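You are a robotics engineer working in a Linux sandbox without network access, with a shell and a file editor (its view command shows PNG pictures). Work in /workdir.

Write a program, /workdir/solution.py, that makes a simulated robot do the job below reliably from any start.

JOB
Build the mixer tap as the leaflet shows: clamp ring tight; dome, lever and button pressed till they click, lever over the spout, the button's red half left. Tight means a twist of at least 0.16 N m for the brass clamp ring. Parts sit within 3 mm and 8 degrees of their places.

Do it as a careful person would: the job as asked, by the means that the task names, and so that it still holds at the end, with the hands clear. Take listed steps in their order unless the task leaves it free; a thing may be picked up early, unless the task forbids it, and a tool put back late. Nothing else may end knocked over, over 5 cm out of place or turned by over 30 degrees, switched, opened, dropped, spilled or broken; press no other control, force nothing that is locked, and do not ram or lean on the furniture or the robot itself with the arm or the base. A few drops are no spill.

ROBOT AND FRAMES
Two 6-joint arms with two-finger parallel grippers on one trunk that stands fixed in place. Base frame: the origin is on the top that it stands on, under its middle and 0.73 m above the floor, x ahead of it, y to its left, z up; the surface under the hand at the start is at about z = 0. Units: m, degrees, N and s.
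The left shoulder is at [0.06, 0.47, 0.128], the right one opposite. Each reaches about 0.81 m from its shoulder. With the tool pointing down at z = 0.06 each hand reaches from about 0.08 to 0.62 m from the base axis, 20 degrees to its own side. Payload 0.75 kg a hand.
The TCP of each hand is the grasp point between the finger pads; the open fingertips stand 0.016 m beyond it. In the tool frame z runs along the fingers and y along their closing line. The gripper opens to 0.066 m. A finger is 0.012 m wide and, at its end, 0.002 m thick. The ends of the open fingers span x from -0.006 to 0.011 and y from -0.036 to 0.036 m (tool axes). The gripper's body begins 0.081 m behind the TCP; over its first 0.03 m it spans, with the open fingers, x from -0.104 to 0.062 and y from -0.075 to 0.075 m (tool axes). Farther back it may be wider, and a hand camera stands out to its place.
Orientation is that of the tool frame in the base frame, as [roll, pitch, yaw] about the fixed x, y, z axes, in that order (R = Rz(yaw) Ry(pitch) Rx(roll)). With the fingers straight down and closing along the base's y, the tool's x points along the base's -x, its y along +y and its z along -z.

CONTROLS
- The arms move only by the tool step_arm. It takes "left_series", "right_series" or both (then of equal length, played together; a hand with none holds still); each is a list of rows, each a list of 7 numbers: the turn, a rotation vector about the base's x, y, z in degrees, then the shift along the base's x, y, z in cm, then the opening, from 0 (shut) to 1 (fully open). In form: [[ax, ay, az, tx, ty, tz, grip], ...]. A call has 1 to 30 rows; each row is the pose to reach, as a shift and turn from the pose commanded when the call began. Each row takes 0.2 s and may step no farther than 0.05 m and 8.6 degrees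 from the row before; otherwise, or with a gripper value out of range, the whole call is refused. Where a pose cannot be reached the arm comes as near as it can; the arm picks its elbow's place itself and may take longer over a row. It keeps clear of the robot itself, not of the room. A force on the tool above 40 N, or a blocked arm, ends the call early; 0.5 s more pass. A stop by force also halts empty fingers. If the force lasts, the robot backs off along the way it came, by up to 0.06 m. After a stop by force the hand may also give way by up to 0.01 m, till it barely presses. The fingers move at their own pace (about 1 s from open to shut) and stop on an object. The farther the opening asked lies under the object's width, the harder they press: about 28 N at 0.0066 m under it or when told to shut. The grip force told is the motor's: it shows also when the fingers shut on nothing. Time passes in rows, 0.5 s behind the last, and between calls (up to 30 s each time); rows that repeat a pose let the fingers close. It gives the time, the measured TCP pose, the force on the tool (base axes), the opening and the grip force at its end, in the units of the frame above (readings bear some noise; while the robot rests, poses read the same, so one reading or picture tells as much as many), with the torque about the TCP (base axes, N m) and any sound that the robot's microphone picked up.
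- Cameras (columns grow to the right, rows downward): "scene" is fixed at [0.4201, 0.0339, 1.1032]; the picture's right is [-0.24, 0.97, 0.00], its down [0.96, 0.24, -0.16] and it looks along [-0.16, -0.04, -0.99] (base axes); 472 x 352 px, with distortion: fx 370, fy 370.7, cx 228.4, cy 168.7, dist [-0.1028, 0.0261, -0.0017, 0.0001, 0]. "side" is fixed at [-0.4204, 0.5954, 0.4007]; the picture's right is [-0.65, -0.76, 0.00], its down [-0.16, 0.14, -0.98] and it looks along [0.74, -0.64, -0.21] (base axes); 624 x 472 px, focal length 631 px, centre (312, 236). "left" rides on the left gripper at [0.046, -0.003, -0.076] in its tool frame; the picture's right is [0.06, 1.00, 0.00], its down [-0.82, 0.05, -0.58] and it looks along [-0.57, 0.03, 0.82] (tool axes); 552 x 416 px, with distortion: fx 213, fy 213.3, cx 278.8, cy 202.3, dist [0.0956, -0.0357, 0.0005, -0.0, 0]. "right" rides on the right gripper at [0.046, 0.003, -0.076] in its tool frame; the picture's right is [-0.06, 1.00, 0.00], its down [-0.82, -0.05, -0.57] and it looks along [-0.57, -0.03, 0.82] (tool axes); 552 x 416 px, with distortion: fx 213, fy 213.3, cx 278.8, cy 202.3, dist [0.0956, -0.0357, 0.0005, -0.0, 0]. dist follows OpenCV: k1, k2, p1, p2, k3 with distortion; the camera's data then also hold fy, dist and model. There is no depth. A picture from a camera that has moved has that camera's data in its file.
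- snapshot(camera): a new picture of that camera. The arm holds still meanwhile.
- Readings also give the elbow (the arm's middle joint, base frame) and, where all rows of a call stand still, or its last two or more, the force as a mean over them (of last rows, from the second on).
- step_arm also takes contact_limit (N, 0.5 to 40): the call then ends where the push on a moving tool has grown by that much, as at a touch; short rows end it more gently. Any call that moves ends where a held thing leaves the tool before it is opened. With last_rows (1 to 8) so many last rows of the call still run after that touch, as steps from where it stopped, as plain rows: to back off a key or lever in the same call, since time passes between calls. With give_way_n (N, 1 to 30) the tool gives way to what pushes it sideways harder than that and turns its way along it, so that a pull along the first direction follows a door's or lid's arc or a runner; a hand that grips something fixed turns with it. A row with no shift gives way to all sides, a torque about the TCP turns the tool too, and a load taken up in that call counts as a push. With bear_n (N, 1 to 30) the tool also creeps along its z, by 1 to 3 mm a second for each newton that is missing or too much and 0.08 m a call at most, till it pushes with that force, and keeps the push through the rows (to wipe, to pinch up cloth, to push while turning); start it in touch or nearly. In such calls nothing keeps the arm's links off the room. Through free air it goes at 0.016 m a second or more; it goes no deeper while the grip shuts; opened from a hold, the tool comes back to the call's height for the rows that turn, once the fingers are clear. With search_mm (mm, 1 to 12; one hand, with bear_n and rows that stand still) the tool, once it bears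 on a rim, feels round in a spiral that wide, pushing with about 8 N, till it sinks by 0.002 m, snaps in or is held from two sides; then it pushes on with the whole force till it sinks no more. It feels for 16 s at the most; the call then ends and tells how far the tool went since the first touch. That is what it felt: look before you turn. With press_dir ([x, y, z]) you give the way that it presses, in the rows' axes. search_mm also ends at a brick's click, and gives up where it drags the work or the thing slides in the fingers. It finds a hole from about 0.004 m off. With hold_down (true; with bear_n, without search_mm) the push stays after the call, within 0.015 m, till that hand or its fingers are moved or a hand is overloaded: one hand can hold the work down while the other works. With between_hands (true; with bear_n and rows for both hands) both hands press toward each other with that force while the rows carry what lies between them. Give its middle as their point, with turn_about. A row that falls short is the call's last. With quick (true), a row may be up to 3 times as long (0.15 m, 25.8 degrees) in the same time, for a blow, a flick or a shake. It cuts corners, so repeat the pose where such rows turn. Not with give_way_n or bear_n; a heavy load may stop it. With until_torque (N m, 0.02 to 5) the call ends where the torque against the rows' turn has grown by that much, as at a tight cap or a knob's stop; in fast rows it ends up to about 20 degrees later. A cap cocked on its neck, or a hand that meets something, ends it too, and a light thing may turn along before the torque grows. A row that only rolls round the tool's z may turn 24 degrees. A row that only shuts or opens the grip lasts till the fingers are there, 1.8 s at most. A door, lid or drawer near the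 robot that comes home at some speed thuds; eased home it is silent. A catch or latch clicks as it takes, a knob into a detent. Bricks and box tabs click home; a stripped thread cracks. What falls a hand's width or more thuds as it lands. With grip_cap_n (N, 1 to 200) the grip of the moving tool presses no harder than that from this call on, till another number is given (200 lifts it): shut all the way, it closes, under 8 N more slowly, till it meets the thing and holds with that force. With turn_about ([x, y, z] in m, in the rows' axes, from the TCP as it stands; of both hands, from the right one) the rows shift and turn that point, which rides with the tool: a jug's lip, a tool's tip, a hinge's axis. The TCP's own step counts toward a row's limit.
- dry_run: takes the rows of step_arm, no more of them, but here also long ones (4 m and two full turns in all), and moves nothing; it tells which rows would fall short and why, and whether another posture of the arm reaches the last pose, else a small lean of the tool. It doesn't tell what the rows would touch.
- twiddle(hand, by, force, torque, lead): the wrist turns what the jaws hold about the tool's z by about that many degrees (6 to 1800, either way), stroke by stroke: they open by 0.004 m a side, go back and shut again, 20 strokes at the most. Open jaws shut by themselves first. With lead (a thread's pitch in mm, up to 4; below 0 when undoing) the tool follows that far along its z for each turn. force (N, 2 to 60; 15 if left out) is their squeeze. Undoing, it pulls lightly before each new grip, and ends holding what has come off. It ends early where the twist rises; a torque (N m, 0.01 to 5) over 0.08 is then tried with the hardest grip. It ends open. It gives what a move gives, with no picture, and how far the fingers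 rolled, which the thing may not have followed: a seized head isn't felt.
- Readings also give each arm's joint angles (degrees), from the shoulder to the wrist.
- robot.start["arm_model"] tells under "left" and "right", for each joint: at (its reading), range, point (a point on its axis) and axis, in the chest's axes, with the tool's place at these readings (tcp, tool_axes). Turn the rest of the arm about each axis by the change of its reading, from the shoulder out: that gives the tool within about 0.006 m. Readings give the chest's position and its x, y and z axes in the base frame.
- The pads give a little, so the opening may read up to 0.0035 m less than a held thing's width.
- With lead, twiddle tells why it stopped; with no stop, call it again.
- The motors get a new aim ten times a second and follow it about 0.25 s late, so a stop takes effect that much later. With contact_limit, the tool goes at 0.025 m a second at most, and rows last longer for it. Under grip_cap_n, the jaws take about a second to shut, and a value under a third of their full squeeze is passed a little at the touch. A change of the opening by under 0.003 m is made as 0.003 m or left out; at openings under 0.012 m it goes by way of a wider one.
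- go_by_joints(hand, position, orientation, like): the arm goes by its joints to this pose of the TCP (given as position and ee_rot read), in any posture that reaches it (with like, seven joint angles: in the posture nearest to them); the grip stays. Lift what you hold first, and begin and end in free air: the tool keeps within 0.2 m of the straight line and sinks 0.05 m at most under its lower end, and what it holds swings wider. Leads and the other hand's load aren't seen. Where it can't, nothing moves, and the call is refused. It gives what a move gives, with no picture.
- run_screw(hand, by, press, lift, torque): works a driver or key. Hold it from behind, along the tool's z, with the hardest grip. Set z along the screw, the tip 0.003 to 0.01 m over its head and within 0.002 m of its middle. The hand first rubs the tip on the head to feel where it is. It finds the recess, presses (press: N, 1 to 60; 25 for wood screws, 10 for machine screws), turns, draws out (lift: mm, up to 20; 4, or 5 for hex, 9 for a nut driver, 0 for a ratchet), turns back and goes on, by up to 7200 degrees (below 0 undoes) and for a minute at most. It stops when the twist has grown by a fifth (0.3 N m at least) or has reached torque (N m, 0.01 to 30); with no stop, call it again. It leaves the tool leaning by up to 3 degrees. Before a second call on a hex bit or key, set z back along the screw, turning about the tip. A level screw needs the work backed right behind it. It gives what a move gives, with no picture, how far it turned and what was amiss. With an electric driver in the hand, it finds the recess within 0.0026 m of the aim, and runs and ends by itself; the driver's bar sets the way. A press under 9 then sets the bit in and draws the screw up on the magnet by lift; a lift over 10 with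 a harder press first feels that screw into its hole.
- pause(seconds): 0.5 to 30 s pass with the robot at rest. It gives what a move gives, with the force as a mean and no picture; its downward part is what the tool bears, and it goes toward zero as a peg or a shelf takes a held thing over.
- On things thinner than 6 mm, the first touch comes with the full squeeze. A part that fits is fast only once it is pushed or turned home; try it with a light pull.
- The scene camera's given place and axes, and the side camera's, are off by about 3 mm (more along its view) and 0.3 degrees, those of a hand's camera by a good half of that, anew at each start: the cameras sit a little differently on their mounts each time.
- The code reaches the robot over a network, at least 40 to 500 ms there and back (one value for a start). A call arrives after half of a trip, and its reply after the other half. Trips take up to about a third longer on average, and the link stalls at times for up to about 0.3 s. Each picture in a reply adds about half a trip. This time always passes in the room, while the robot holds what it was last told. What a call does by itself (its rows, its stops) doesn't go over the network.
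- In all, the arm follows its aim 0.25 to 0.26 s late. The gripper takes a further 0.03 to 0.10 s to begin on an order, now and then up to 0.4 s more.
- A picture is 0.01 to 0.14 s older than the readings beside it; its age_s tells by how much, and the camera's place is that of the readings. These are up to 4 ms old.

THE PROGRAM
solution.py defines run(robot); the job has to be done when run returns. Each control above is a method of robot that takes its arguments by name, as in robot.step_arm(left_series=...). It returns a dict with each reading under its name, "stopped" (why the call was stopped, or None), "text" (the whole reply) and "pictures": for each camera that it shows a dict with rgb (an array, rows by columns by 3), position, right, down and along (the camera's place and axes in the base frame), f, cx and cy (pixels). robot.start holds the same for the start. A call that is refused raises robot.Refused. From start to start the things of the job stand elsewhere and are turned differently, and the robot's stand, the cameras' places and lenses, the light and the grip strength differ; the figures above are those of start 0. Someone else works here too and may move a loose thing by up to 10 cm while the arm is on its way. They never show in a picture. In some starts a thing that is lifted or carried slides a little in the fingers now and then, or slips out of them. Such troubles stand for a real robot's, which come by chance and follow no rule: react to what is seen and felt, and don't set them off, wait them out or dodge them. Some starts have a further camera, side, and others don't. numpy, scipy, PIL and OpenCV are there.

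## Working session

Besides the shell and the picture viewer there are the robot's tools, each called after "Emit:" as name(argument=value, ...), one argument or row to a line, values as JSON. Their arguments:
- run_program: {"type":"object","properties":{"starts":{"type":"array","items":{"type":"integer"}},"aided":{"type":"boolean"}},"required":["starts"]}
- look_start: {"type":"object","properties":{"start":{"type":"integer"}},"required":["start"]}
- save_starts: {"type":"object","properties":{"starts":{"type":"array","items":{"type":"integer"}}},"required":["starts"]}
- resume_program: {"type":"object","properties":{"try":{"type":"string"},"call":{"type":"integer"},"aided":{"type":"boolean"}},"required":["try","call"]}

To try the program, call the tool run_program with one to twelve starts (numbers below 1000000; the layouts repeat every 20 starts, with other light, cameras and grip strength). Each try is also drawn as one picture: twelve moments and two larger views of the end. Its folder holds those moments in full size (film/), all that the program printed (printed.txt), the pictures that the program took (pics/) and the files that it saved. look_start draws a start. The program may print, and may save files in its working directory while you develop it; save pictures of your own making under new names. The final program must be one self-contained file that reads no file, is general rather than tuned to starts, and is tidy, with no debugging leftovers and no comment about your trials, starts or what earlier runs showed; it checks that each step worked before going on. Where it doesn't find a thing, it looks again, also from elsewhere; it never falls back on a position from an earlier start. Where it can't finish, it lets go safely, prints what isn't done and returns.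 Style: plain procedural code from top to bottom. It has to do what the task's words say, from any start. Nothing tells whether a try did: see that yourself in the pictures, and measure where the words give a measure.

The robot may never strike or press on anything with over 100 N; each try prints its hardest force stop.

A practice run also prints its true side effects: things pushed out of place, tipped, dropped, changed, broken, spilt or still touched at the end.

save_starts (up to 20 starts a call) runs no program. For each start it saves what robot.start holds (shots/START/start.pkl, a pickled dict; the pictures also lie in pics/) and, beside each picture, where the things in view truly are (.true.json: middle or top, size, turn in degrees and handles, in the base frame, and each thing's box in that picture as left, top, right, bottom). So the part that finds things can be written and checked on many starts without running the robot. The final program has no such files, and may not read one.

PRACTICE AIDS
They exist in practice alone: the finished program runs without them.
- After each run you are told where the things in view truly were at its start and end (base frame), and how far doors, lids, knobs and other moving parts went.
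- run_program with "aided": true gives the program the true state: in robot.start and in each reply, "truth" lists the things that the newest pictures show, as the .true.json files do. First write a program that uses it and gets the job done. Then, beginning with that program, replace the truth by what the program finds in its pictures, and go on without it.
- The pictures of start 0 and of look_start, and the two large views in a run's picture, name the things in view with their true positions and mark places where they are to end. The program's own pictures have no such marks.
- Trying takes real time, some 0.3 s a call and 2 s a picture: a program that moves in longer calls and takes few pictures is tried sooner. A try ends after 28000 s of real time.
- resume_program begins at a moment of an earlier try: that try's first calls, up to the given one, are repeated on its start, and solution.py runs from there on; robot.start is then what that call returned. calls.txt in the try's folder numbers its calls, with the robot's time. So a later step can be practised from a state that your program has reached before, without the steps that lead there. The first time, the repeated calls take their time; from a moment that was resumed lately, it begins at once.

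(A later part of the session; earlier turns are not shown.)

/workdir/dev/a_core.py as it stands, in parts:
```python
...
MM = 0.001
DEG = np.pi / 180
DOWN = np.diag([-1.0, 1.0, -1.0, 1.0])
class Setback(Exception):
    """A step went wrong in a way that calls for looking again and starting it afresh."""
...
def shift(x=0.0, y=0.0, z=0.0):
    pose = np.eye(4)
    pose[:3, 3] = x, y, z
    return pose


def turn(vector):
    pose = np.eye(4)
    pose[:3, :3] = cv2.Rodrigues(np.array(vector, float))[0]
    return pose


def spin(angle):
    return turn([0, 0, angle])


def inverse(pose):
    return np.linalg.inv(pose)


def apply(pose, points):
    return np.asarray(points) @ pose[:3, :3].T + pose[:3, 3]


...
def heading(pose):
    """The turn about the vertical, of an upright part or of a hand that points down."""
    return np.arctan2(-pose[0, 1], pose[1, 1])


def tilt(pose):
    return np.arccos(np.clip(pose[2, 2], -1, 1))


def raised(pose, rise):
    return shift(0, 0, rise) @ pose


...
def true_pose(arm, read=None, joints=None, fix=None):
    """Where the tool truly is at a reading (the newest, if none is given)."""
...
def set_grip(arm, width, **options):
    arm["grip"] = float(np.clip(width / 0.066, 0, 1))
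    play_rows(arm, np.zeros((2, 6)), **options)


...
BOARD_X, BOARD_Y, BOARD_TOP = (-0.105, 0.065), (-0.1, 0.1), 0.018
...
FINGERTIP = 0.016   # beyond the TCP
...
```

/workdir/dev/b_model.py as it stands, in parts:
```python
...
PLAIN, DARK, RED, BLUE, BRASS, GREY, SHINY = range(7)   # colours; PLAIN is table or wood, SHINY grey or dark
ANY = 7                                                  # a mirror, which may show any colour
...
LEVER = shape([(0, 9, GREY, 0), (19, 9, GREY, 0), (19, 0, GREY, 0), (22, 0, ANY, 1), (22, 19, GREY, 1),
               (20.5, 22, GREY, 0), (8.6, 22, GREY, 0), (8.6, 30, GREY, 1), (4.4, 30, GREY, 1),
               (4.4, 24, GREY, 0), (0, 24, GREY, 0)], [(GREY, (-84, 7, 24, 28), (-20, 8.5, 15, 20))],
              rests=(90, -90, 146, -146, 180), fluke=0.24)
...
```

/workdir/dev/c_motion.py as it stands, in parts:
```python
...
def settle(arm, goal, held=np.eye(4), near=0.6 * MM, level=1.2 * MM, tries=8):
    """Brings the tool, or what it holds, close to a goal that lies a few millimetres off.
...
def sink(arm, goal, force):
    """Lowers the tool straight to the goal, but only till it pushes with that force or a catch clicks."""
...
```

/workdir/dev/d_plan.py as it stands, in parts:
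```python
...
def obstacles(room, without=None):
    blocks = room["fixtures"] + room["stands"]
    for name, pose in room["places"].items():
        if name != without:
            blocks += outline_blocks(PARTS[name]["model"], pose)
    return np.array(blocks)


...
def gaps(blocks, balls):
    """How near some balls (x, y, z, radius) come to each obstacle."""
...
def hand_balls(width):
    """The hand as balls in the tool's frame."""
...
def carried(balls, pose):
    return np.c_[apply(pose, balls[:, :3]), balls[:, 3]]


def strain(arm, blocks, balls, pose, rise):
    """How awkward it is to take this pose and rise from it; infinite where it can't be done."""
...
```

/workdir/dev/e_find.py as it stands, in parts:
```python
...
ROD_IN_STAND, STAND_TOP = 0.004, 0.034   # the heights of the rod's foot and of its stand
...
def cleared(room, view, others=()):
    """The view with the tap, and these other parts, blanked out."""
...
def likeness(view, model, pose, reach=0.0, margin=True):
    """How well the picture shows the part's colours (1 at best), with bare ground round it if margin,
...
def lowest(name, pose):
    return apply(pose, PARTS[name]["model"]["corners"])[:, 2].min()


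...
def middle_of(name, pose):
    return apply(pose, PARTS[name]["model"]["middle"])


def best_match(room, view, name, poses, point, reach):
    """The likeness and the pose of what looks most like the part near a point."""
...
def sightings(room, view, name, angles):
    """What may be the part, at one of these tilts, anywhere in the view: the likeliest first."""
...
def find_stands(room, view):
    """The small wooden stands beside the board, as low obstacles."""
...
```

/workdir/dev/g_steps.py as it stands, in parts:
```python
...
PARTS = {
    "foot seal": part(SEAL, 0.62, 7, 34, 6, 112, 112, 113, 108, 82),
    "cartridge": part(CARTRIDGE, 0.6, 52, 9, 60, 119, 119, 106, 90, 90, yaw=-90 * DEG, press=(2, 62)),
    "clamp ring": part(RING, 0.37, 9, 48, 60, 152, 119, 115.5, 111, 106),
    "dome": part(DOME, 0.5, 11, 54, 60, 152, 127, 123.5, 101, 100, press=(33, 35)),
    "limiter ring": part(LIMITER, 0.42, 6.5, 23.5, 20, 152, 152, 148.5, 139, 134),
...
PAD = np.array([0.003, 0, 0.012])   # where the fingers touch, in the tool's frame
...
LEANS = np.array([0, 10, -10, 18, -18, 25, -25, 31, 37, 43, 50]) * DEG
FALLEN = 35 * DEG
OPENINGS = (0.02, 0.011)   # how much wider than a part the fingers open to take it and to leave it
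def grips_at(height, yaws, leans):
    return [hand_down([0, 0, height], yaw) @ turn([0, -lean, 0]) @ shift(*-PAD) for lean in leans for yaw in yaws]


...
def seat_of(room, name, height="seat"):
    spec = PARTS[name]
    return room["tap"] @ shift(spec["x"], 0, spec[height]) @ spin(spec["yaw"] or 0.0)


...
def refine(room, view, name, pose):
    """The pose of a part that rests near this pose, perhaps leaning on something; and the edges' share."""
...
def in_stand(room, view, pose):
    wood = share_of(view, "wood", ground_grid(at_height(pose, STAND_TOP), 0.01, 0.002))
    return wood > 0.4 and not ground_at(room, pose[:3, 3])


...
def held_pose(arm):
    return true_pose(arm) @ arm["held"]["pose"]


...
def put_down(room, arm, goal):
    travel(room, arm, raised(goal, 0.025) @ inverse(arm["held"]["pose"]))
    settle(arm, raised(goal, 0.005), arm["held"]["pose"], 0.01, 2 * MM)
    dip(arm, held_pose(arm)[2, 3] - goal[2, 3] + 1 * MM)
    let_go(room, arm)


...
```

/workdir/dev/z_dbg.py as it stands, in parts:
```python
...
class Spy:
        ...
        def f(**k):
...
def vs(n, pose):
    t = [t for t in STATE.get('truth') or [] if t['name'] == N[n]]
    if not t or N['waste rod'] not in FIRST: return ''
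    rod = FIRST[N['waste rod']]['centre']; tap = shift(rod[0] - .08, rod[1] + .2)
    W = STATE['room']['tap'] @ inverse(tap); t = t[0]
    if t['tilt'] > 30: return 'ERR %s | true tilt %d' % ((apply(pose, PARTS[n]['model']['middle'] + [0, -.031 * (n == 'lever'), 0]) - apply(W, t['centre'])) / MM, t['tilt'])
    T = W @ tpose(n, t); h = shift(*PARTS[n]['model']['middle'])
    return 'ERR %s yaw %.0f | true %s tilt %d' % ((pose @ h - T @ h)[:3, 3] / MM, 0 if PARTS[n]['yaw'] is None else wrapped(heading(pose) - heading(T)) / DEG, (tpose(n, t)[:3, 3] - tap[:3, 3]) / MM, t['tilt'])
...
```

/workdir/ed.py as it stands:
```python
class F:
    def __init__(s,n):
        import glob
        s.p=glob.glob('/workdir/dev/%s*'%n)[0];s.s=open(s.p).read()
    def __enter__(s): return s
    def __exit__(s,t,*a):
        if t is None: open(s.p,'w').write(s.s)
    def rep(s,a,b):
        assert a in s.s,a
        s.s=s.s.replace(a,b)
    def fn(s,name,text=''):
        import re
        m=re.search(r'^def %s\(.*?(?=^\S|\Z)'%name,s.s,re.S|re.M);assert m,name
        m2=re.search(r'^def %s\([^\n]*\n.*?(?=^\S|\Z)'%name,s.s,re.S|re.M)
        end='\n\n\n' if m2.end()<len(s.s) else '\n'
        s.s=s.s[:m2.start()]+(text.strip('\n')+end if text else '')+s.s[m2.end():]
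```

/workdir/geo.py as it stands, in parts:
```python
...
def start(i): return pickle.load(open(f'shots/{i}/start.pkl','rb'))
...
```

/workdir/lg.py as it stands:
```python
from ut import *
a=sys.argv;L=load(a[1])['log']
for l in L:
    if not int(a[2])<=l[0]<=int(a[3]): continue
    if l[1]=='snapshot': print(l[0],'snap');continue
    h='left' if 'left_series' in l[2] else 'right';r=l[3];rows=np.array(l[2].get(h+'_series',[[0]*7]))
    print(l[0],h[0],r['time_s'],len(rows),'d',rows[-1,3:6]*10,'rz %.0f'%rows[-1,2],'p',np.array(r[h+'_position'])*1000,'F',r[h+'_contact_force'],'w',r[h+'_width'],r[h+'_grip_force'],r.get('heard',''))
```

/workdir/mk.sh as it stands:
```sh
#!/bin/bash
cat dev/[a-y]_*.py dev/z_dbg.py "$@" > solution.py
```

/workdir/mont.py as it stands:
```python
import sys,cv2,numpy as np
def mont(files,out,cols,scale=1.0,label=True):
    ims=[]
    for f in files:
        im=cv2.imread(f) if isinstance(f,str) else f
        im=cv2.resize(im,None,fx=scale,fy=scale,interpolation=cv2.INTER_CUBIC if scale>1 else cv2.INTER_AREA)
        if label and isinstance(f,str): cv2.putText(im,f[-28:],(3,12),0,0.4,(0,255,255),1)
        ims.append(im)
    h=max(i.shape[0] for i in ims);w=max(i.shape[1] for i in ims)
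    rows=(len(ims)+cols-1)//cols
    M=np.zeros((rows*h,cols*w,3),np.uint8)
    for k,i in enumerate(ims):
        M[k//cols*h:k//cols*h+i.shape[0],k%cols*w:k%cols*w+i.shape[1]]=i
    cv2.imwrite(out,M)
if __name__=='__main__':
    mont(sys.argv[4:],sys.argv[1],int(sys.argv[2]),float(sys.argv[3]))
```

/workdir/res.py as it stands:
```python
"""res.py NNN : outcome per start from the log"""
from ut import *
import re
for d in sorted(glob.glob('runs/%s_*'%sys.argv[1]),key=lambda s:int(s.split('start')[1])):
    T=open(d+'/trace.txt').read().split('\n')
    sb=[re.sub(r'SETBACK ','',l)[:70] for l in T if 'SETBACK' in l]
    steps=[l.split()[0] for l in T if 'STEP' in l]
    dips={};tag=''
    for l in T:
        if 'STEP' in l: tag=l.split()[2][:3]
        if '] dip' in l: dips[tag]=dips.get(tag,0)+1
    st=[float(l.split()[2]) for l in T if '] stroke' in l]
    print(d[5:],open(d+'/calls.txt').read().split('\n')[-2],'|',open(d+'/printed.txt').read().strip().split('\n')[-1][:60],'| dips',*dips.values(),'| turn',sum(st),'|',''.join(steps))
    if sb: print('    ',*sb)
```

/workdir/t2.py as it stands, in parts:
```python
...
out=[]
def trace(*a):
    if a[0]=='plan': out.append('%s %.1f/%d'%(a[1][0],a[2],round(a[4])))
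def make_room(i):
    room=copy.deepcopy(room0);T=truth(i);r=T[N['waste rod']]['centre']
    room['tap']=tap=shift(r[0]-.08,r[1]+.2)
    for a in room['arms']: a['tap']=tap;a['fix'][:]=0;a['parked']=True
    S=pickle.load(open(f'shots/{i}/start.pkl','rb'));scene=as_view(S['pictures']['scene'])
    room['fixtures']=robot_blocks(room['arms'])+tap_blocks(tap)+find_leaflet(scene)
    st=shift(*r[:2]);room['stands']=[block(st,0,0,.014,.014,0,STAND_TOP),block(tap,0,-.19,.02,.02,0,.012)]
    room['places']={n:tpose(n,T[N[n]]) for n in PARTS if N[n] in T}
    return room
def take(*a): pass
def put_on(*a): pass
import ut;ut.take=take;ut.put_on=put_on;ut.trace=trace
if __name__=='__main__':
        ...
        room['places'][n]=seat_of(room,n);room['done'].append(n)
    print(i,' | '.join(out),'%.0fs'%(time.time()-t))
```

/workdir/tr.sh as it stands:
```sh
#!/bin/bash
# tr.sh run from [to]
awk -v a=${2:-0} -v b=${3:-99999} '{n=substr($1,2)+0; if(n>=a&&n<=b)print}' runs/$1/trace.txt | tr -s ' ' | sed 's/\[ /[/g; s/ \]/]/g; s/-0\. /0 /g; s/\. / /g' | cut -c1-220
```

```bash
cd /workdir && ./tr.sh 019_start66 407 523 | grep -v 'plan\|inspect' | cut -c1-160 | head -50
```

```text
[407] on tap 0.799 0.621 [-1.1 0.6 2.7 0 -0.1 -0.] ERR [-1.1 -0.4 2.7] yaw 0 | true [0 1 134.] tilt 0
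[407] STEP lever
[412] lead 0.738 [631.4 -472.5 22.]
[414] lead 0.733 [630.5 -476 30.]
[414] lead 0.72 [185.5 -319.5 0.]
[418] sight 0.512 0.572 ERR [4.4 0.9 0.1] yaw -2 | true [-1.7 -370 0.] tilt 0
[420] SETBACK lever it has moved
[426] sight 0.483 0.616 ERR [3.9 1 0.1] yaw -2 | true [-1.7 -370 0.] tilt 0
[428] SETBACK lever it has moved
[434] sight 0.519 0.649 ERR [4.2 1.3 0.] yaw -2 | true [-1.7 -370 0.] tilt 0
[436] SETBACK lever it has moved
[442] sight 0.506 0.568 ERR [4.1 0.3 0.1] yaw -2 | true [-1.7 -370 0.] tilt 0
[444] sight 0.483 0.594 ERR [3.9 1.2 0.1] yaw -2 | true [-1.7 -370 0.] tilt 0
[451] sight 0.545 0.581 ERR [4.9 0.7 0.1] yaw -2 | true [-1.7 -370 0.] tilt 0
[454] held 0.516 [0.2 0 1 -0.3 -1.5 1.3] ERR [3.3 0.4 1.4] yaw 1 | true [-0.9 -369.3 45.5] tilt 0
[457] held 0.537 [0.1 0 3.7 -0.4 0.6 1.] ERR [-0.7 -0.1 3.4] yaw 2 | true [1 1.9 172.] tilt 1
[460] held 0.573 [-0.3 -0.1 0 -0.6 0.7 -0.1] ERR [-0.5 0.2 3.1] yaw 1 | true [1 -0.5 146.5] tilt 1
[473] held 0.535 [0.2 -0.1 0.4 -0.4 -0.4 -0.1] ERR [-0.1 -0.1 2.9] yaw 1 | true [1 1.5 139.5] tilt 1
[473] dip 0.1425 4.4
[477] held 0.486 [-0.1 -0.1 0.5 -0.3 0.3 -0.4] ERR [0.4 -0.5 2.7] yaw 2 | true [0 0.9 147.5] tilt 1
[486] held 0.523 [-0.3 -0.2 0.5 -0.7 0.6 -0.9] ERR [0.3 -0.4 2.5] yaw 1 | true [1 1.9 140.] tilt 2
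[486] dip 0.1426 3.0
[489] held 0.527 [-0.1 -0.2 0.7 -0.6 0.4 -0.8] ERR [-0.3 -0.3 2.5] yaw 1 | true [1 -0.5 148.5] tilt 2
[501] held 0.532 [-0.4 -0.1 0.6 -0.6 0.9 -0.8] ERR [-0.1 -0.3 2.8] yaw 1 | true [1 0.5 137.5] tilt 2
[501] dip 0.1402 -0.4
[503] sunk 0.1393
[508] on tap 0.6 0.579 [0.7 -0.1 3.2 -0.6 -0.4 -2.2] ERR [0.6 0.1 2.2] yaw -0 | true [0 -0.1 136.] tilt 0
[521] >> step_arm heard: snap
[522] pressed 0.1356 2
[523] STEP button
```

```bash
cd /workdir && cat > t4.py <<'E'
from ut import *
from scipy.spatial import ConvexHull
P=LEVER['corners'];H=ConvexHull(P)
for cy in (-4,-8,-12):
    com=np.array([0,cy,16.5])*MM;seen=set()
    for s,e in zip(H.simplices,H.equations):
        n=e[:3];q=com-n*(n@com+e[3]);A=np.c_[P[s[1]]-P[s[0]],P[s[2]]-P[s[0]]];u=np.linalg.lstsq(A,q-P[s[0]],rcond=None)[0]
        if u.min()>=-.01 and u.sum()<=1.01:
            up=-n;t=np.arccos(up[2]);roll=np.arctan2(up[1],-up[0])
            seen.add((round(t/DEG),round(roll/DEG),round(-(n@com+e[3])/MM,1)))
    print(cy,sorted(seen))
E
python3 t4.py
```

```text
-4 [(0, 180, np.float64(16.5)), (55, 23, np.float64(26.1)), (55, 157, np.float64(26.1)), (90, -127, np.float64(25.0)), (90, -113, np.float64(25.5)), (90, -98, np.float64(25.8)), (90, -82, np.float64(25.8)), (90, -67, np.float64(25.5)), (90, -53, np.float64(25.0)), (90, 10, np.float64(21.2)), (90, 170, np.float64(21.2)), (146, 3, np.float64(15.9)), (146, 177, np.float64(15.9)), (180, 180, np.float64(13.5))]
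-8 [(0, 180, np.float64(16.5)), (55, 23, np.float64(24.8)), (55, 157, np.float64(24.8)), (90, -98, np.float64(29.7)), (90, -82, np.float64(29.7)), (90, 10, np.float64(20.5)), (90, 170, np.float64(20.5)), (146, 3, np.float64(15.8)), (146, 177, np.float64(15.8)), (178, 83, np.float64(13.5)), (178, 90, np.float64(13.5)), (178, 97, np.float64(13.5)), (180, 180, np.float64(13.5))]
-12 [(0, 180, np.float64(16.5)), (55, 23, np.float64(23.6)), (55, 157, np.float64(23.6)), (90, -98, np.float64(33.7)), (90, -82, np.float64(33.7)), (90, 10, np.float64(19.8)), (90, 170, np.float64(19.8)), (146, 3, np.float64(15.6)), (146, 177, np.float64(15.6)), (178, 90, np.float64(13.4))]
```

```bash
cd /workdir && cp -r dev old/dev_019 && python3 - <<'E'
from ed import F
with F('b_') as f:
    f.rep('rests=(90,), hole=ANY','rests=((90, 0),), hole=ANY')
    f.rep('''rests: the angles, in
    degrees about y, at which it can lie when it has fallen;''','''rests: how it can lie
    when it has fallen, as degrees about y and about its axis;''')
    f.rep('rests=(90, 180), hole=DARK','rests=((90, 0), (180, 0)), hole=DARK')
    f.rep('rests=(90, -90, 146, -146, 180)','rests=((90, 10), (90, 170), (146, 3), (146, 177), (180, 0))')
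    f.rep('rests=(45, 90, 180)','rests=((45, 0), (90, 0), (180, 0))')
    f.rep('rests=(87,)','rests=((87, 0),)')
with F('d_') as f:
    f.fn('plan','''
def easiest(room, without, widths, grips, source, goals, arms=None):
    """The least strain, and the arm, grip and goal that have it. Grips are tool poses in the part's frame;
    the source and each goal are a pose of the part and how far it has to rise there; widths are the
    openings at the source and at the goal."""
    blocks = obstacles(room, without)
    taking, leaving = (hand_balls(min(0.066, width)) for width in np.broadcast_to(widths, 2))
    best = (np.inf, None, None, None)
    for arm in arms or room["arms"]:
        known = {}
        for grip in grips:
            first = 0.4 * arm["parked"] + (strain(arm, blocks, taking, source[0] @ grip, source[1]) if source else 0)
            for goal, rise in goals:
                if first < best[0]:
                    key = tuple(np.rint((goal @ grip).ravel() * 999.7).astype(int))
                    if key not in known:
                        known[key] = strain(arm, blocks, leaving, goal @ grip, rise)
                    if first + known[key] < best[0]:
                        best = (first + known[key], arm, grip, goal)
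    if best[1]: trace("plan", best[1]["name"], best[0], "lean", tilt(best[2] @ DOWN) / DEG, "yaws", source and heading(source[0] @ best[2]) / DEG, heading(best[3] @ best[2]) / DEG)
    return best


def plan(*question):
    """The easiest arm, grip and goal, where there has to be one."""
    least, *best = easiest(*question)
    if least == np.inf:
        raise Setback("no hand can get at it")
    return best
''')
with F('e_') as f:
    f.fn('rest_poses','''
def rest_poses(name, rests=UPRIGHT):
    """The part resting on the ground in these ways and in every direction, its middle over the origin."""
    model, poses = PARTS[name]["model"], []
    for angle, roll in rests:
        for yaw in ALL_ROUND if name in ("lever", "button") or 0 < angle < np.pi else [0.0]:
            pose = spin(yaw) @ turn([0, angle, 0]) @ spin(roll) @ shift(*-model["middle"])
            poses.append(raised(pose, ROD_IN_STAND * (name == "waste rod" and angle == 0) - lowest(name, pose)))
    return poses
''')
    f.rep('''ROD_IN_STAND, STAND_TOP''','''UPRIGHT = ((0.0, 0.0),)
ROD_IN_STAND, STAND_TOP''')
    f.rep('''def sightings(room, view, name, angles):
    """What may be the part, at one of these tilts, anywhere in the view: the likeliest first."""
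    found, poses, eye = [], rest_poses(name, angles), view["pose"][:3, 3]''','''def sightings(room, view, name, rests=UPRIGHT):
    """What may be the part, resting in one of these ways, anywhere in the view: the likeliest first."""
    found, poses, eye = [], rest_poses(name, rests), view["pose"][:3, 3]''')
    f.rep('if one[0] > 0.25), key','if one[0] > 0.12), key')
    f.rep('''            if scores.max() > best[0]:
                best = scores.max(), shift(*(places[scores.argmax()] - start[:3, 3])) @ start''','''            place = shift(*(places[scores.argmax()] - start[:3, 3])) @ start
            if scores.max() > best[0] and gaps(np.array(room["fixtures"]), np.r_[middle_of(name, place), 0][None]).min() > 0:
                best = scores.max(), place''')
with F('g_') as f:
    f.rep('OPENINGS = (0.02, 0.011)','OPENINGS = np.array([0.02, 0.011])')
    f.fn('grip_yaws','''
def grips_for(name, height, width, leans):
    """The grips at which no other piece of the part, such as a lever's arm, is in the fingers' way."""
    grips = []
    for grip in grips_at(height, ALL_ROUND, leans):
        x, y, z = apply(inverse(grip), PARTS[name]["model"]["edges"][:, :3]).T
        back = FINGERTIP + 2 * MM - z
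        if not np.any((np.abs(y) > width / 2 + 0.5 * MM) & (back > 0) & (np.abs(x - PAD[0]) < 7 * MM + 0.45 * back)):
            grips.append(grip)
    return grips
''')
    f.rep('sightings(room, cleared(room, scene, room["places"]), name, [0])','sightings(room, cleared(room, scene, room["places"]), name)')
    f.rep('rest_poses(other, [0])','rest_poses(other)')
    f.rep('''    for angle in [0.0, *spec["model"]["rests"]]:
        score, pose = best_match(room, view, name, rest_poses(name, [angle]), point, 0.045)
        if score > spec["sure"] and (name != "waste rod" or angle or in_stand(room, view, pose)):''','''    for angle, roll in [*UPRIGHT, *fallen_rests(room, name)]:
        score, pose = best_match(room, view, name, rest_poses(name, [(angle, roll)]), point, 0.045)
        sure = 0.6 if name == "button" and angle > 60 * DEG else spec["sure"]
        if score > sure and (name != "waste rod" or angle or in_stand(room, view, pose)):''')
    f.rep('''def inspect(room''','''def fallen_rests(room, name):
    """How else than upright the part may rest, once it has been handled or missed."""
    return list(PARTS[name]["model"]["rests"]) if name in room["handled"] + room["lost"] else []


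def inspect(room''')
    f.rep('''        view, rests = cleared(room, view, room["places"]), list(PARTS[name]["model"]["rests"])
        if name == "waste rod":
            yield from (np.array([*stand[:2], 0.06]) for stand in find_stands(room, view))
        for score, pose in sightings(room, view, name, rests + [0] * (name != "waste rod"))[:3]:
            trace("lead", score, pose[:3, 3] / MM)
            if score > 0.85 * PARTS[name]["sure"]:
                yield middle_of(name, pose)''','''        view = cleared(room, view, room["places"])
        if name == "waste rod":
            yield from (np.array([*stand[:2], 0.06]) for stand in find_stands(room, view))
        for rests in ([] if name == "waste rod" else UPRIGHT, fallen_rests(room, name)):
            for score, pose in sightings(room, view, name, rests)[:3]:
                trace("lead", score, pose[:3, 3] / MM)
                if score > PARTS[name]["sure"] * (0.5 if spot is None else 0.85):
                    yield middle_of(name, pose)''')
    f.fn('sight_part','''
def sight_part(room, view, name, pose):
    """The part's pose in a close view, where it was seen at this pose a moment ago."""
    scores, places = likeness(cleared(room, view), PARTS[name]["model"], pose, 0.012)
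    loose, shown = lowest(name, pose) < 2 * BOARD_TOP, scores.max() > 0.7 * PARTS[name]["sure"]
    if loose and shown:
        pose = shift(*(places[scores.argmax()] - pose[:3, 3])) @ pose
    pose, share = refine(room, view, name, pose)
    trace("sight", scores.max(), share, vs(name, pose))
    if loose and not shown and share < 0.5:
        raise Setback("it has moved")
    return pose
''')
    f.rep('''    arm["grip"] = min(1.0, (width + OPENINGS[0]) / 0.066)
''','''    arm["grip"] = min(1.0, (width + OPENINGS[0]) / 0.066)
''')
    f.rep('''    settle(arm, pose @ grip, near=0.9 * MM, tries=5)
''','''    room["handled"].append(name)
    settle(arm, pose @ grip, near=0.9 * MM, tries=5)
''')
    f.rep('''            if name == "button":
                sink(arm, raised(true_pose(arm), -0.008), 30)
            elif name''','''            if name''')
    f.rep('''spec["release"] + (0.002 if name == "button" else 0.016):''','''spec["release"] + 0.016:''')
    f.rep('''    arm["held"] = None
    set_grip(arm, width + OPENINGS[1])''','''    arm["held"], room["looks"] = None, []
    set_grip(arm, width + OPENINGS[1])''')
    f.fn('free_places','''
def free_places(room, name, pose, count=14):
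    """This pose of the part, set on the table at its clearest spots and turned every way."""
    spots = [np.array([x, y, 0, 0]) for x in np.arange(0.1, 0.5, 0.05) for y in np.arange(-0.36, 0.37, 0.06)]
    blocks = obstacles(room, name)[1:]
    spots = [spot for spot in spots if gaps(blocks, spot[None]).min() > 0.04]
    spots.sort(key=lambda spot: 0.1 * np.hypot(spot[0] - 0.3, abs(spot[1]) - 0.25) - min(gaps(blocks, spot[None]).min(), 0.1))
    pose = shift(*-middle_of(name, pose)[:2], -lowest(name, pose)) @ pose
    corners = np.c_[PARTS[name]["model"]["corners"], np.zeros(len(PARTS[name]["model"]["corners"]))]
    places = [shift(*spot[:2]) @ spin(yaw) @ pose for spot in spots[:count] for yaw in ALL_ROUND[::2]]
    return [(place, 0.04) for place in places if gaps(blocks, carried(corners, place)).min() > 0.015]
''')
    f.fn('spare_place','')
    f.fn('set_upright','''
def spare_place(room, arm):
    """Where the held part can be put down: upright or nearly, else on its side, else as it hangs."""
    name, held = arm["held"]["name"], arm["held"]["pose"]
    for rest in [turn(held[1, :3] * angle * DEG) for angle in (0, 15, -15, 90, -90)] + [held_pose(arm)]:
        goal = easiest(room, None, arm["width"] + OPENINGS, [inverse(held)], None, free_places(room, name, rest), [arm])[3]
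        if goal is not None:
            return goal
    raise Setback("there is no place to put it down")


def set_upright(room, name):
    """Takes a fallen part with the hand leaning one way and puts it down leaning the other way. An
    upturned part cannot be turned far enough in one go, and is laid on its side."""
    pose, spec = room["places"][name], PARTS[name]
    height, width = (0.026, 0.035) if name == "cartridge" else (spec["pad"], spec["width"])
    if tilt(pose) < 115 * DEG:
        grips = grips_for(name, height, width, np.array([20, -20, 35, -35, 45, -45, 55, -55]) * DEG)
        goals = free_places(room, name, np.eye(4))
    else:
        height = min(height, 2 * spec["model"]["middle"][2] - 0.0075)
        grips = grips_for(name, height, width, np.array([115, -115, 125, -125, 135, -135]) * DEG)
        grips, goals = [grip for grip in grips if name != "lever" or grip[1, 2] > -0.01], [(pose, 0.05)]
    grips = [grip for grip in grips if abs((pose @ grip)[2, 1]) < (0.6 if name == "lever" else 0.3)]
    arm, grip, _ = plan(room, name, width + OPENINGS, grips, (pose, 0.05), goals)
    take(room, arm, name, grip, width)
    put_down(room, arm, spare_place(room, arm))


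def stopover(room, name, grips, goals):
    """The easiest way to move the part to a spot from which a hand can take it on to a goal with ease."""
    pose, widths = room["places"][name], PARTS[name]["width"] + OPENINGS
    least, arm, grip, _ = easiest(room, name, widths, grips, None, goals)
    blocks, balls = obstacles(room, name), hand_balls(0.066)
    places = [(place, rise) for place, rise in free_places(room, name, pose if tilt(pose) > FALLEN else np.eye(4), 60)
              if arm and strain(arm, blocks, balls, place @ grip, 0.05) < least + 0.5]
    return easiest(room, name, widths, grips, (pose, 0.05), places)
''')
    f.fn('bring','''
def bring(room, name):
    """Picks the part up and puts it on the tap, or, where that is too awkward, at a handier spot."""
    spec, pose, seat = PARTS[name], room["places"][name], seat_of(room, name, "release")
    if tilt(pose) < FALLEN:
        grips = grips_for(name, spec["pad"], spec["width"], LEANS)
        if spec["yaw"] is None:
            pose = room["places"][name] = pose @ spin(heading(seat) - heading(pose))
    else:
        grips = grips_at(spec["pad"], [0, np.pi], np.array([-40, -47, -55, 40, 47, 55]) * DEG)
    goals = [(seat @ spin(yaw), spec["over"] + 0.02 - spec["release"]) for yaw in (ALL_ROUND if spec["yaw"] is None else [0])]
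    least, arm, grip, goal = easiest(room, name, spec["width"] + OPENINGS, grips, (pose, 0.05), goals)
    put = put_on
    if least > (5 if name != "waste rod" else 12 if tilt(pose) > FALLEN else np.inf):
        other = stopover(room, name, grips, goals)
        if other[0] < least - 2.5:
            (least, arm, grip, goal), put = other, put_down
    if least == np.inf:
        raise Setback("no hand can get at it")
    take(room, arm, name, grip, spec["width"])
    put(room, arm, goal)
''')
    f.rep('"found": [], "lost": [],','"found": [], "handled": [], "lost": [],')
E
python3 - <<'E'
s=open('t2.py').read()
s=s.replace("def put_on(*a): pass","def put_on(*a): out.append('|')\ndef put_down(room,arm,goal): out.append('>'+str(np.rint(goal[:2,3]*1000)));room['places'][n]=goal;bring(room,n)").replace('ut.trace=trace','ut.trace=trace;ut.put_down=put_down').replace("' | '.join","' '.join").replace("room['tap']=tap=","room['handled']=[];room['tap']=tap=")
open('t2.py','w').write(s)
E
python3 t2.py
```

```text
0 r 1.6/18 | l 1.4/18 | l 1.7/10 | r 2.3/10 | l 1.8/10 | r 1.4/10 | r 1.9/10 | r 4.3/18 | 2s
1 l 2.4/25 | l 1.0/10 | l 1.3/10 | l 3.5/25 | l 1.4/10 | r 5.1/31 l 0.8/10 r 0.4/0 >[150.  60.] l 1.0/10 | r 5.5/31 l 0.9/10 r 1.1/0 >[150. -60.] l 1.3/10 | r 7.8/37 | 6s
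2 l 0.8/0 | l 0.4/0 | l 1.0/0 | r 1.7/0 | l 1.0/0 | r 0.6/0 | r 0.6/0 | r 0.8/0 | 3s
3 l 0.4/0 | l 0.5/0 | l 1.0/0 | r 2.3/10 | l 1.2/0 | r 1.6/10 | r 1.5/10 | r 3.5/18 | 2s
4 l 0.4/0 | l 0.4/0 | l 1.0/0 | r 2.6/18 | l 1.3/10 | r 2.0/18 | r 6.4/37 l 0.5/0 r 0.6/0 >[100. -60.] l 0.5/0 | r 4.8/18 | 4s
5 l 0.7/10 | l 1.2/18 | l 1.6/10 | r 2.3/10 | l 1.8/10 | r 1.4/10 | r 1.7/10 | r 4.3/18 | 3s
6 l 0.4/0 | l 0.4/0 | l 1.0/0 | r 2.8/18 | l 1.0/0 | r 1.2/10 | r 1.2/10 | r 3.5/18 | 3s
7 l 1.5/10 | l 1.3/18 | l 1.6/10 | r 2.3/10 | l 1.8/10 | r 1.0/18 r 0.7/10 >[ 200. -240.] r 1.4/10 | r 1.7/10 | r 4.3/18 | 4s
8 l 0.4/0 | l 0.4/0 | l 1.0/0 | l 1.7/0 | l 1.0/0 | l 9.0/50 l 0.6/0 r 0.4/0 >[150. -60.] l 0.7/0 | l 0.5/0 r 1.0/0 >[250. -60.] l 1.0/10 | l 5.3/37 | 6s
9 l 0.4/0 | l 0.7/10 | l 1.2/0 | r 1.9/0 | l 3.7/10 | r 0.8/0 | r 0.9/0 | r 1.3/0 | 2s
10 l 0.9/10 | l 0.9/10 | l 1.4/10 | r 1.7/0 | l 1.4/10 | r 0.6/0 | r 0.5/0 | r 0.7/0 | 3s
11 l 0.6/0 | l 0.4/0 | l 1.8/10 | r 2.3/10 | l 1.0/0 | r 1.2/10 | l 3.5/10 | r 3.5/18 | 2s
12 l 0.4/0 | l 0.7/10 | l 1.2/0 | r 1.9/0 | r 1.1/0 | r 0.9/10 | r 2.8/10 | r 1.3/0 | 2s
13 l 0.7/10 | l 1.0/10 | l 1.3/10 | l 2.0/10 | l 1.4/10 | r 4.8/31 | l 5.5/31 l 0.9/10 r 3.3/25 | r 7.8/37 | 7s
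14 r 1.2/10 | l 4.0/25 | l 3.6/25 | r 2.0/10 | r 1.4/10 | r 1.2/10 | r 1.3/10 | r 3.6/18 | 3s
15 l 0.4/0 | l 1.0/10 | l 1.0/0 | l 2.6/18 | l 1.5/10 | r 6.5/37 l 0.6/0 r 0.4/0 >[200. -60.] l 0.8/0 | l 1.7/10 | l 3.5/31 | 4s
16 l 0.7/10 | l 1.3/18 | l 1.6/10 | r 2.3/10 | l 1.8/10 | r 1.3/10 | l 1.7/10 | r 4.3/18 | 3s
17 l 0.7/10 | l 1.4/10 | l 2.0/18 | r 2.3/10 | l 1.8/10 | r 1.6/10 | r 1.7/10 | r 4.3/18 | 2s
18 l 0.4/0 | l 0.4/0 | l 1.0/0 | l 2.0/10 | l 1.0/0 | r 1.9/18 | r 6.6/18 l 0.5/0 r 1.2/10 >[100. -60.] l 0.5/0 | r 4.8/18 | 5s
19 l 0.8/10 | l 0.5/0 | l 1.0/0 | l 2.0/10 | l 1.0/0 | r 2.0/18 | r 3.5/18 | r 4.8/18 | 3s
```

```bash
cd /workdir && ./mk.sh && python3 -c "import ast;ast.parse(open('solution.py').read())"
```

```text
(no output)
```

Emit:
run_program(
  starts=[81,88,71,72,87,84],
  aided=true,
)

```text
start 81: the program ran to its end; ended at 1210 s after 964 calls; force stops 0; side effects: none; picture: runs/024_start81/film.png
truly, at the start (base frame, m): rubber foot seal middle [0.534, 0.051, 0.004], turned 113.0 degrees; tap cartridge middle [0.348, 0.382, 0.031], turned 97.0 degrees; red limiter ring middle [0.075, 0.178, 0.005], turned 116.0 degrees; pop-up waste rod middle [0.465, -0.15, 0.049], turned -90.0 degrees; brass clamp ring middle [0.298, 0.276, 0.01], turned -21.0 degrees; chrome dome middle [0.318, -0.115, 0.018], turned 9.0 degrees; tap lever middle [0.466, -0.287, 0.015], turned 71.0 degrees; hot and cold button middle [0.473, -0.095, 0.007], turned -167.0 degrees; mixer tap leaflet middle [0.68, 0.062, 0.133], turned -92.0 degrees
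truly, at the end (base frame, m): rubber foot seal middle [0.385, 0.05, 0.086], turned 110.0 degrees; tap cartridge middle [0.386, 0.05, 0.121], turned -89.0 degrees; red limiter ring middle [0.385, 0.05, 0.138], turned 133.0 degrees; pop-up waste rod middle [0.465, -0.15, 0.049], turned -90.0 degrees; brass clamp ring middle [0.385, 0.05, 0.116], turned -21.0 degrees; chrome dome middle [0.385, 0.05, 0.118], turned 9.0 degrees; tap lever middle [0.354, 0.048, 0.15], turned -86.0 degrees; hot and cold button middle [0.385, 0.05, 0.168], turned -94.0 degrees
dome: it has moved
Not done: button, waste rod

start 88: the program ran to its end; ended at 789 s after 596 calls; force stops 0; side effects: none; picture: runs/024_start88/film.png
truly, at the start (base frame, m): rubber foot seal middle [0.295, 0.281, 0.004], turned 111.0 degrees; tap cartridge middle [0.453, 0.263, 0.031], turned -80.0 degrees; red limiter ring middle [0.045, 0.224, 0.005], turned -145.0 degrees; pop-up waste rod middle [0.415, -0.1, 0.049], turned -90.0 degrees; brass clamp ring middle [0.383, 0.277, 0.01], turned 3.0 degrees; chrome dome middle [0.128, -0.033, 0.018], turned 70.0 degrees; tap lever middle [0.265, -0.251, 0.015], turned -33.0 degrees; hot and cold button middle [0.307, -0.112, 0.007], turned 126.0 degrees; mixer tap leaflet middle [0.635, 0.103, 0.133], turned -86.0 degrees
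truly, at the end (base frame, m): rubber foot seal middle [0.335, 0.1, 0.086], turned 93.0 degrees; tap cartridge middle [0.336, 0.1, 0.121], turned -88.0 degrees; red limiter ring middle [0.334, 0.1, 0.138], turned -147.0 degrees; pop-up waste rod middle [0.385, 0.1, 0.063], turned 170.0 degrees; brass clamp ring middle [0.335, 0.1, 0.116], turned -28.0 degrees; chrome dome middle [0.335, 0.1, 0.118], turned 86.0 degrees; tap lever middle [0.303, 0.101, 0.15], turned -91.0 degrees; hot and cold button middle [0.334, 0.101, 0.166], turned -89.0 degrees
cartridge: it has moved
The tap is built.

start 71: the program ran to its end; ended at 774 s after 560 calls; force stops 0; side effects: none; picture: runs/024_start71/film.png
truly, at the start (base frame, m): rubber foot seal middle [0.301, 0.142, 0.004], turned -101.0 degrees; tap cartridge middle [0.223, 0.31, 0.031], turned -111.0 degrees; red limiter ring middle [0.171, 0.204, 0.005], turned 175.0 degrees; pop-up waste rod middle [0.265, -0.15, 0.049], turned -90.0 degrees; brass clamp ring middle [0.146, 0.348, 0.01], turned -113.0 degrees; chrome dome middle [-0.069, -0.101, 0.018], turned -88.0 degrees; tap lever middle [0.185, -0.248, 0.015], turned 127.0 degrees; hot and cold button middle [0.239, -0.06, 0.007], turned -156.0 degrees; mixer tap leaflet middle [0.434, 0.054, 0.133], turned -90.0 degrees
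truly, at the end (base frame, m): rubber foot seal middle [0.185, 0.05, 0.086], turned 5.0 degrees; tap cartridge middle [0.187, 0.05, 0.121], turned -89.0 degrees; red limiter ring middle [0.185, 0.049, 0.138], turned 156.0 degrees; pop-up waste rod middle [0.235, 0.05, 0.063], turned -144.0 degrees; brass clamp ring middle [0.185, 0.05, 0.116], turned -83.0 degrees; chrome dome middle [0.185, 0.05, 0.118], turned -44.0 degrees; tap lever middle [0.154, 0.049, 0.15], turned -88.0 degrees; hot and cold button middle [0.185, 0.05, 0.166], turned -90.0 degrees; mixer tap leaflet middle [0.434, 0.054, 0.133], turned -90.0 degrees
The tap is built.

start 72: the program ran to its end; ended at 704 s after 479 calls; force stops 0; side effects: none; picture: runs/024_start72/film.png
truly, at the start (base frame, m): rubber foot seal middle [0.14, 0.31, 0.004], turned -37.0 degrees; tap cartridge middle [0.104, 0.171, 0.031], turned 163.0 degrees; red limiter ring middle [0.339, -0.05, 0.005], turned -127.0 degrees; pop-up waste rod middle [0.315, -0.2, 0.049], turned -90.0 degrees; brass clamp ring middle [0.215, 0.227, 0.01], turned 176.0 degrees; chrome dome middle [0.048, -0.184, 0.018], turned 79.0 degrees; tap lever middle [0.221, -0.41, 0.015], turned 19.0 degrees; hot and cold button middle [0.316, -0.23, 0.007], turned 8.0 degrees; mixer tap leaflet middle [0.519, 0.045, 0.133], turned -89.0 degrees
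truly, at the end (base frame, m): rubber foot seal middle [0.235, 0.0, 0.086], turned -46.0 degrees; tap cartridge middle [0.237, 0.0, 0.121], turned -91.0 degrees; red limiter ring middle [0.235, 0.001, 0.138], turned -35.0 degrees; pop-up waste rod middle [0.285, 0.0, 0.063], turned -135.0 degrees; brass clamp ring middle [0.235, 0.0, 0.116], turned 102.0 degrees; chrome dome middle [0.235, 0.0, 0.118], turned 85.0 degrees; tap lever middle [0.204, 0.001, 0.15], turned -91.0 degrees; hot and cold button middle [0.235, 0.0, 0.166], turned -91.0 degrees
clamp ring: stopped in row 4 (left hand): the held thing left the tool; the commanded pose is now the measured one
The tap is built.

start 87: the program ran to its end; ended at 973 s after 572 calls; force stops 0; side effects: none; picture: runs/024_start87/film.png
truly, at the start (base frame, m): rubber foot seal middle [0.443, 0.031, 0.004], turned 41.0 degrees; tap cartridge middle [0.252, 0.215, 0.031], turned 28.0 degrees; red limiter ring middle [0.332, 0.338, 0.005], turned 52.0 degrees; pop-up waste rod middle [0.415, -0.2, 0.049], turned -90.0 degrees; brass clamp ring middle [0.45, 0.175, 0.01], turned -26.0 degrees; chrome dome middle [0.218, -0.15, 0.018], turned 63.0 degrees; tap lever middle [0.209, -0.415, 0.015], turned -151.0 degrees; hot and cold button middle [0.479, -0.132, 0.007], turned -134.0 degrees; mixer tap leaflet middle [0.647, -0.081, 0.133], turned -91.0 degrees
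truly, at the end (base frame, m): rubber foot seal middle [0.335, 0.0, 0.086], turned -7.0 degrees; tap cartridge middle [0.336, 0.0, 0.121], turned -91.0 degrees; red limiter ring middle [0.335, 0.001, 0.138], turned 9.0 degrees; pop-up waste rod middle [0.385, 0.0, 0.063], turned 136.0 degrees; brass clamp ring middle [0.335, 0.0, 0.116], turned -83.0 degrees; chrome dome middle [0.335, 0.0, 0.118], turned 62.0 degrees; tap lever middle [0.303, 0.0, 0.15], turned -90.0 degrees; hot and cold button middle [0.334, 0.0, 0.166], turned -87.0 degrees
foot seal: it has moved
The tap is built.

start 84: the program ran to its end; ended at 1970 s after 1044 calls; force stops 0; side effects: none; picture: runs/024_start84/film.png
truly, at the start (base frame, m): rubber foot seal middle [0.321, 0.203, 0.004], turned 9.0 degrees; tap cartridge middle [0.292, 0.371, 0.031], turned -89.0 degrees; red limiter ring middle [0.425, 0.051, 0.005], turned 95.0 degrees; pop-up waste rod middle [0.365, -0.15, 0.049], turned -90.0 degrees; brass clamp ring middle [0.134, 0.268, 0.01], turned -27.0 degrees; chrome dome middle [0.215, -0.197, 0.018], turned -148.0 degrees; tap lever middle [0.289, -0.376, 0.015], turned -89.0 degrees; hot and cold button middle [0.424, -0.189, 0.007], turned -166.0 degrees; mixer tap leaflet middle [0.562, 0.056, 0.133], turned -87.0 degrees
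truly, at the end (base frame, m): rubber foot seal middle [0.285, 0.051, 0.086], turned 26.0 degrees; red limiter ring middle [0.284, 0.05, 0.138], turned 5.0 degrees; pop-up waste rod middle [0.365, -0.15, 0.049], turned -90.0 degrees; brass clamp ring middle [0.285, 0.05, 0.116], turned -12.0 degrees; chrome dome middle [0.285, 0.05, 0.118], turned -131.0 degrees; tap lever middle [0.254, 0.048, 0.15], turned -86.0 degrees; hot and cold button middle [0.285, 0.05, 0.168], turned -93.0 degrees
lever: the fingers did not get round it
lever: the fingers did not get round it
lever: the fingers did not get round it
lever: the fingers did not get round it
lever: it has moved
lever: the fingers did not get round it
lever: the fingers did not get round it
lever: the fingers did not get round it
lever: the fingers did not get round it
lever: the fingers did not get round it
lever: the fingers did not get round it
lever: the fingers did not get round it
lever: the fingers did not get round it
button: it has moved
button: it is nowhere to be seen
button: out of reach
button: the fingers did not get round it
button: out of reach
button: out of reach
button: out of reach
button: out of reach
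button: out of reach
button: out of reach
button: out of reach
button: out of reach
button: it has moved
Not done: button, waste rod
```

```bash
cd /workdir; python3 res.py 024 | cut -c1-230; grep STEP runs/024_start81/trace.txt | tail -1; ./tr.sh 024_start81 590 760 | cut -c1-170 | grep -v plan | head -50
```

```text
024_start71 560 773.8 s step_arm | The tap is built. | dips 1 1 1 1 2 2 5 1 | turn 1084.0 | [33][68][118][199][268][320][408][514]
024_start72 479 703.7 s step_arm | The tap is built. | dips 1 1 1 1 1 1 1 1 | turn 1083.0 | [39][73][128][224][280][323][381][434]
     [142] clamp ring stopped in row 4 (left hand): the held thing left the
024_start81 964 1210.3 s step_arm | Not done: button, waste rod | dips 1 5 1 1 1 1 4 | turn 1090.0 | [33][73][244][328][416][456][523]
     [342] dome it has moved
024_start84 1044 1969.8 s step_arm | Not done: button, waste rod | dips 1 2 4 1 1 1 2 | turn 1095.0 | [33][64][140][253][314][354][706]
     [367] lever the fingers did not get round it [378] lever the fingers did not get round it [391] lever the fingers did not get round it [403] lever the fingers did not get round it [465] lever it has moved [480] lever the fing
024_start87 572 973.0 s step_arm | The tap is built. | dips 1 1 1 3 1 2 2 1 | turn 1079.0 | [33][83][138][225][318][354][452][518]
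     [38] foot seal it has moved
024_start88 596 788.7 s step_arm | The tap is built. | dips 1 1 2 1 1 1 1 1 | turn 1095.0 | [33][72][179][268][328][369][467][553]
     [120] cartridge it has moved
[523] STEP button
[597] >> step_arm heard: pop
[598] >> step_arm heard: snap
[604] pressed 0.164 2
[607] on tap 0.798 0.645 [-0.3 0.7 2 0 -0.1 0.4] ERR [0.7 -0.3 0.] yaw -1 | true [-1 1 161.] tilt 0
[628] pressed 0.1625 2
[631] on tap 0.791 0.895 [-0.2 -0.3 3.6 0.1 -0.2 0.6] ERR [-0.2 -0.3 1.6] yaw -0 | true [0 0 161.] tilt 0
[658] pressed 0.1643 2
[661] on tap 0.827 0.711 [-0.3 -0.4 1.5 0.4 -0.2 1.3] ERR [0.7 -1.5 -0.5] yaw 0 | true [-1 1 161.] tilt 0
[678] pressed 0.1622 2
[681] on tap 0.839 0.746 [0.3 -0.1 0.9 0.3 0.1 -0.4] ERR [1.3 -1.1 -1.1] yaw 1 | true [-1 1 161.] tilt 0
[698] pressed 0.1625 2
[701] on tap 0.787 0.719 [0 0.7 1.9 -0.1 -0.1 0.2] ERR [-0.1 -0.3 -0.1] yaw 0 | true [0 1 161.] tilt 0
[723] pressed 0.163 2
[726] on tap 0.796 0.879 [-0.3 0.2 3.9 0 -0.2 1.5] ERR [-0.3 0.2 1.9] yaw -1 | true [0 0 161.] tilt 0
[751] pressed 0.1621 2
[754] on tap 0.82 0.781 [0.6 -0.9 2.5 0.5 0 0.4] ERR [0.6 0.1 0.5] yaw -1 | true [0 -1 161.] tilt 0
```

```bash
cd /workdir && ./tr.sh 024_start81 456 607 | cut -c1-150 | grep -v 'inspect\|sight'; python3 lg.py 024_start81 590 606 | cut -c1-200
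```

```text
[456] on tap 0.673 0.478 [-0.1 0.5 -0.2 -0.3 -0.2 -0.] ERR [-0.1 -0.5 -0.2] yaw 0 | true [0 1 134.] tilt 0
[456] STEP lever
[456] plan right 0.4 lean 0.0 yaws 30.0 30.0
[459] plan right 4.87 lean 31.0 yaws 176.0 15.1
[474] held 0.429 [-0.9 -0.5 -0.7 -0.5 0.9 -1.1] ERR [1 -1.1 -0.5] yaw -1 | true [50.9 -326.4 43.5] tilt 0
[477] held 0.376 [0 0.5 -0.9 0.4 0.3 0.] ERR [-1.8 -1 1.7] yaw -1 | true [0 4.1 174.] tilt 1
[480] held 0.429 [0.6 0.7 -0.9 0.7 -0.7 -1.4] ERR [-1.2 -0.3 1.7] yaw -2 | true [1 0.5 148.] tilt 1
[493] held 0.434 [0.1 0.5 -0.9 0.6 -0.4 -1.4] ERR [-2.3 -0.1 2.1] yaw -2 | true [1 1.1 137.] tilt 2
[493] dip 0.139 3.8
[494] sunk 0.1389
[496] plan left 0.975 lean 15.0 yaws -45.0 -45.0
[500] on tap 0.911 0.475 [0.9 0.3 2.4 -0.3 0 3.5] ERR [0 -0.3 0.9] yaw 1 | true [1 0.6 136.5] tilt 1
[500] plan left 0.627 lean 10.0 yaws -45.0 -45.0
[520] >> step_arm heard: snap
[522] pressed 0.137 2
[523] STEP button
[523] plan right 1.24 lean 18.0 yaws 30.0 30.0
[526] plan right 5.17 lean 31.0 yaws -32.6 45.1
[526] plan left 1.07 lean 10.0 yaws None -44.9
[526] plan right 0.928 lean 0.0 yaws -92.6 75.0
[540] held 0.79 [-0.1 0 -1.2 -0.6 -0.1 0.] ERR [-0.9 -0.1 -1.3] yaw -0 | true [87 -145 39.] tilt 1
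[547] plan right 0.0 lean 0.0 yaws 75.0 75.0
[549] plan left 1.38 lean 10.0 yaws -165.0 105.0
[565] held 0.755 [-0.3 -0.1 0.7 0 0.2 1.1] ERR [0 -0.2 0.6] yaw 1 | true [-240 -108 39.5] tilt 2
[569] held 0.792 [-0.1 0.3 0.4 -0.1 0 1.] ERR [-0.6 -0.3 0.8] yaw 1 | true [1 1 181.] tilt 0
[573] held 0.745 [-0.1 0.2 0.8 0.1 -0.1 1.3] ERR [0 -0.1 1.1] yaw 1 | true [0 0 172.] tilt 1
[573] guide 0.559 [-1.5 0.2] ERR [-0.6 0.5 0.] yaw 1 | true [0 0.1 135.] tilt 0
[580] held 0.774 [-0.1 0.2 1 0.2 -0.1 1.1] ERR [-0.6 0.2 1.5] yaw 1 | true [0 0 160.5] tilt 2
[580] dip 0.1619 4.5
[582] sunk 0.1635
[584] plan left 0.575 lean 15.0 yaws -45.0 -45.0
[586] on tap 0.847 0.735 [0.2 -0.3 1.4 0.5 0.2 -1.6] ERR [0.2 -0.4 -0.6] yaw -1 | true [0 0 161.] tilt 0
[586] plan left 0.828 lean 18.0 yaws -45.0 -45.0
[597] >> step_arm heard: pop
[598] >> step_arm heard: snap
[604] pressed 0.164 2
[605] plan left 0.919 lean 15.0 yaws 90.0 90.0
[607] on tap 0.798 0.645 [-0.3 0.7 2 0 -0.1 0.4] ERR [0.7 -0.3 0.] yaw -1 | true [-1 1 161.] tilt 0
[607] plan left 0.828 lean 18.0 yaws -45.0 -45.0
590 snap
591 l 784.9 2 d [ -3.    0.4 -11.7] rz 0 p [380.5  47.8 197.1] F [-0.1, -1.3, 1.0] w 0.0044 0.0 
592 l 785.7 1 d [ 3.3 -1.8 -1.5] rz 0 p [381.5  46.7 193.6] F [-4.1, 4.3, 2.2] w 0.0044 0.0 
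593 l 786.5 1 d [0.7 0.4 0.1] rz 0 p [383.2  45.5 193.8] F [-0.5, -0.5, 4.8] w 0.0044 0.1 
594 l 788.6 8 d [ -3.5   4.  -13.5] rz 0 p [381.9  46.7 192.7] F [1.6, -1.6, 12.0] w 0.0044 0.1 
595 l 790.0 4 d [-1.   1.  -6.4] rz 0 p [381.9  47.  192.6] F [1.3, -1.6, 16.1] w 0.0044 0.1 
596 l 791.3 3 d [-1.1  0.9 -5.3] rz 0 p [381.9  47.1 192.6] F [3.8, -4.5, 18.8] w 0.0044 0.1 
597 l 792.5 3 d [-1.2  0.9 -5.1] rz 0 p [381.1  47.6 192.6] F [3.5, -3.9, 22.7] w 0.0044 0.0 pop
598 l 793.7 3 d [-0.9  0.8 -5.1] rz 0 p [380.8  48.3 193. ] F [2.4, -3.1, 22.7] w 0.0044 0.1 snap
599 l 794.8 3 d [-0.8  0.5 -4.7] rz 0 p [380.8  48.3 193. ] F [4.0, -3.5, 25.5] w 0.0044 0.2 
600 l 796.0 3 d [-1.   0.7 -5.1] rz 0 p [380.7  48.6 193. ] F [4.1, -4.2, 27.0] w 0.0044 0.2 
601 l 797.2 3 d [-1.1  0.7 -5. ] rz 0 p [380.4  48.9 192.8] F [2.3, -2.2, 31.4] w 0.0044 0.2 
602 l 798.3 3 d [-1.1  0.7 -5.2] rz 0 p [380.4  49.  192.8] F [4.4, -4.8, 33.1] w 0.0044 0.1 
603 l 799.5 3 d [10.  -7.5 59.3] rz 0 p [381.4  47.7 193.8] F [0.7, -2.6, 4.4] w 0.0044 0.1 
604 l 800.9 3 d [ 1.6 -1.5  7.8] rz -0 p [381.8  47.4 194.7] F [-1.5, 2.9, -1.5] w 0.0044 0.0 
605 l 801.8 2 d [ 0.9 -1.6 15.8] rz -1 p [382.9  46.7 215.5] F [-2.8, 3.4, -1.9] w 0.0044 0.0 
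606 l 806.1 18 d [ 2.  19.1 -3.9] rz 130 p [384.   63.8 213.3] F [-1.6, 2.5, -0.9] w 0.066 0.0 
```

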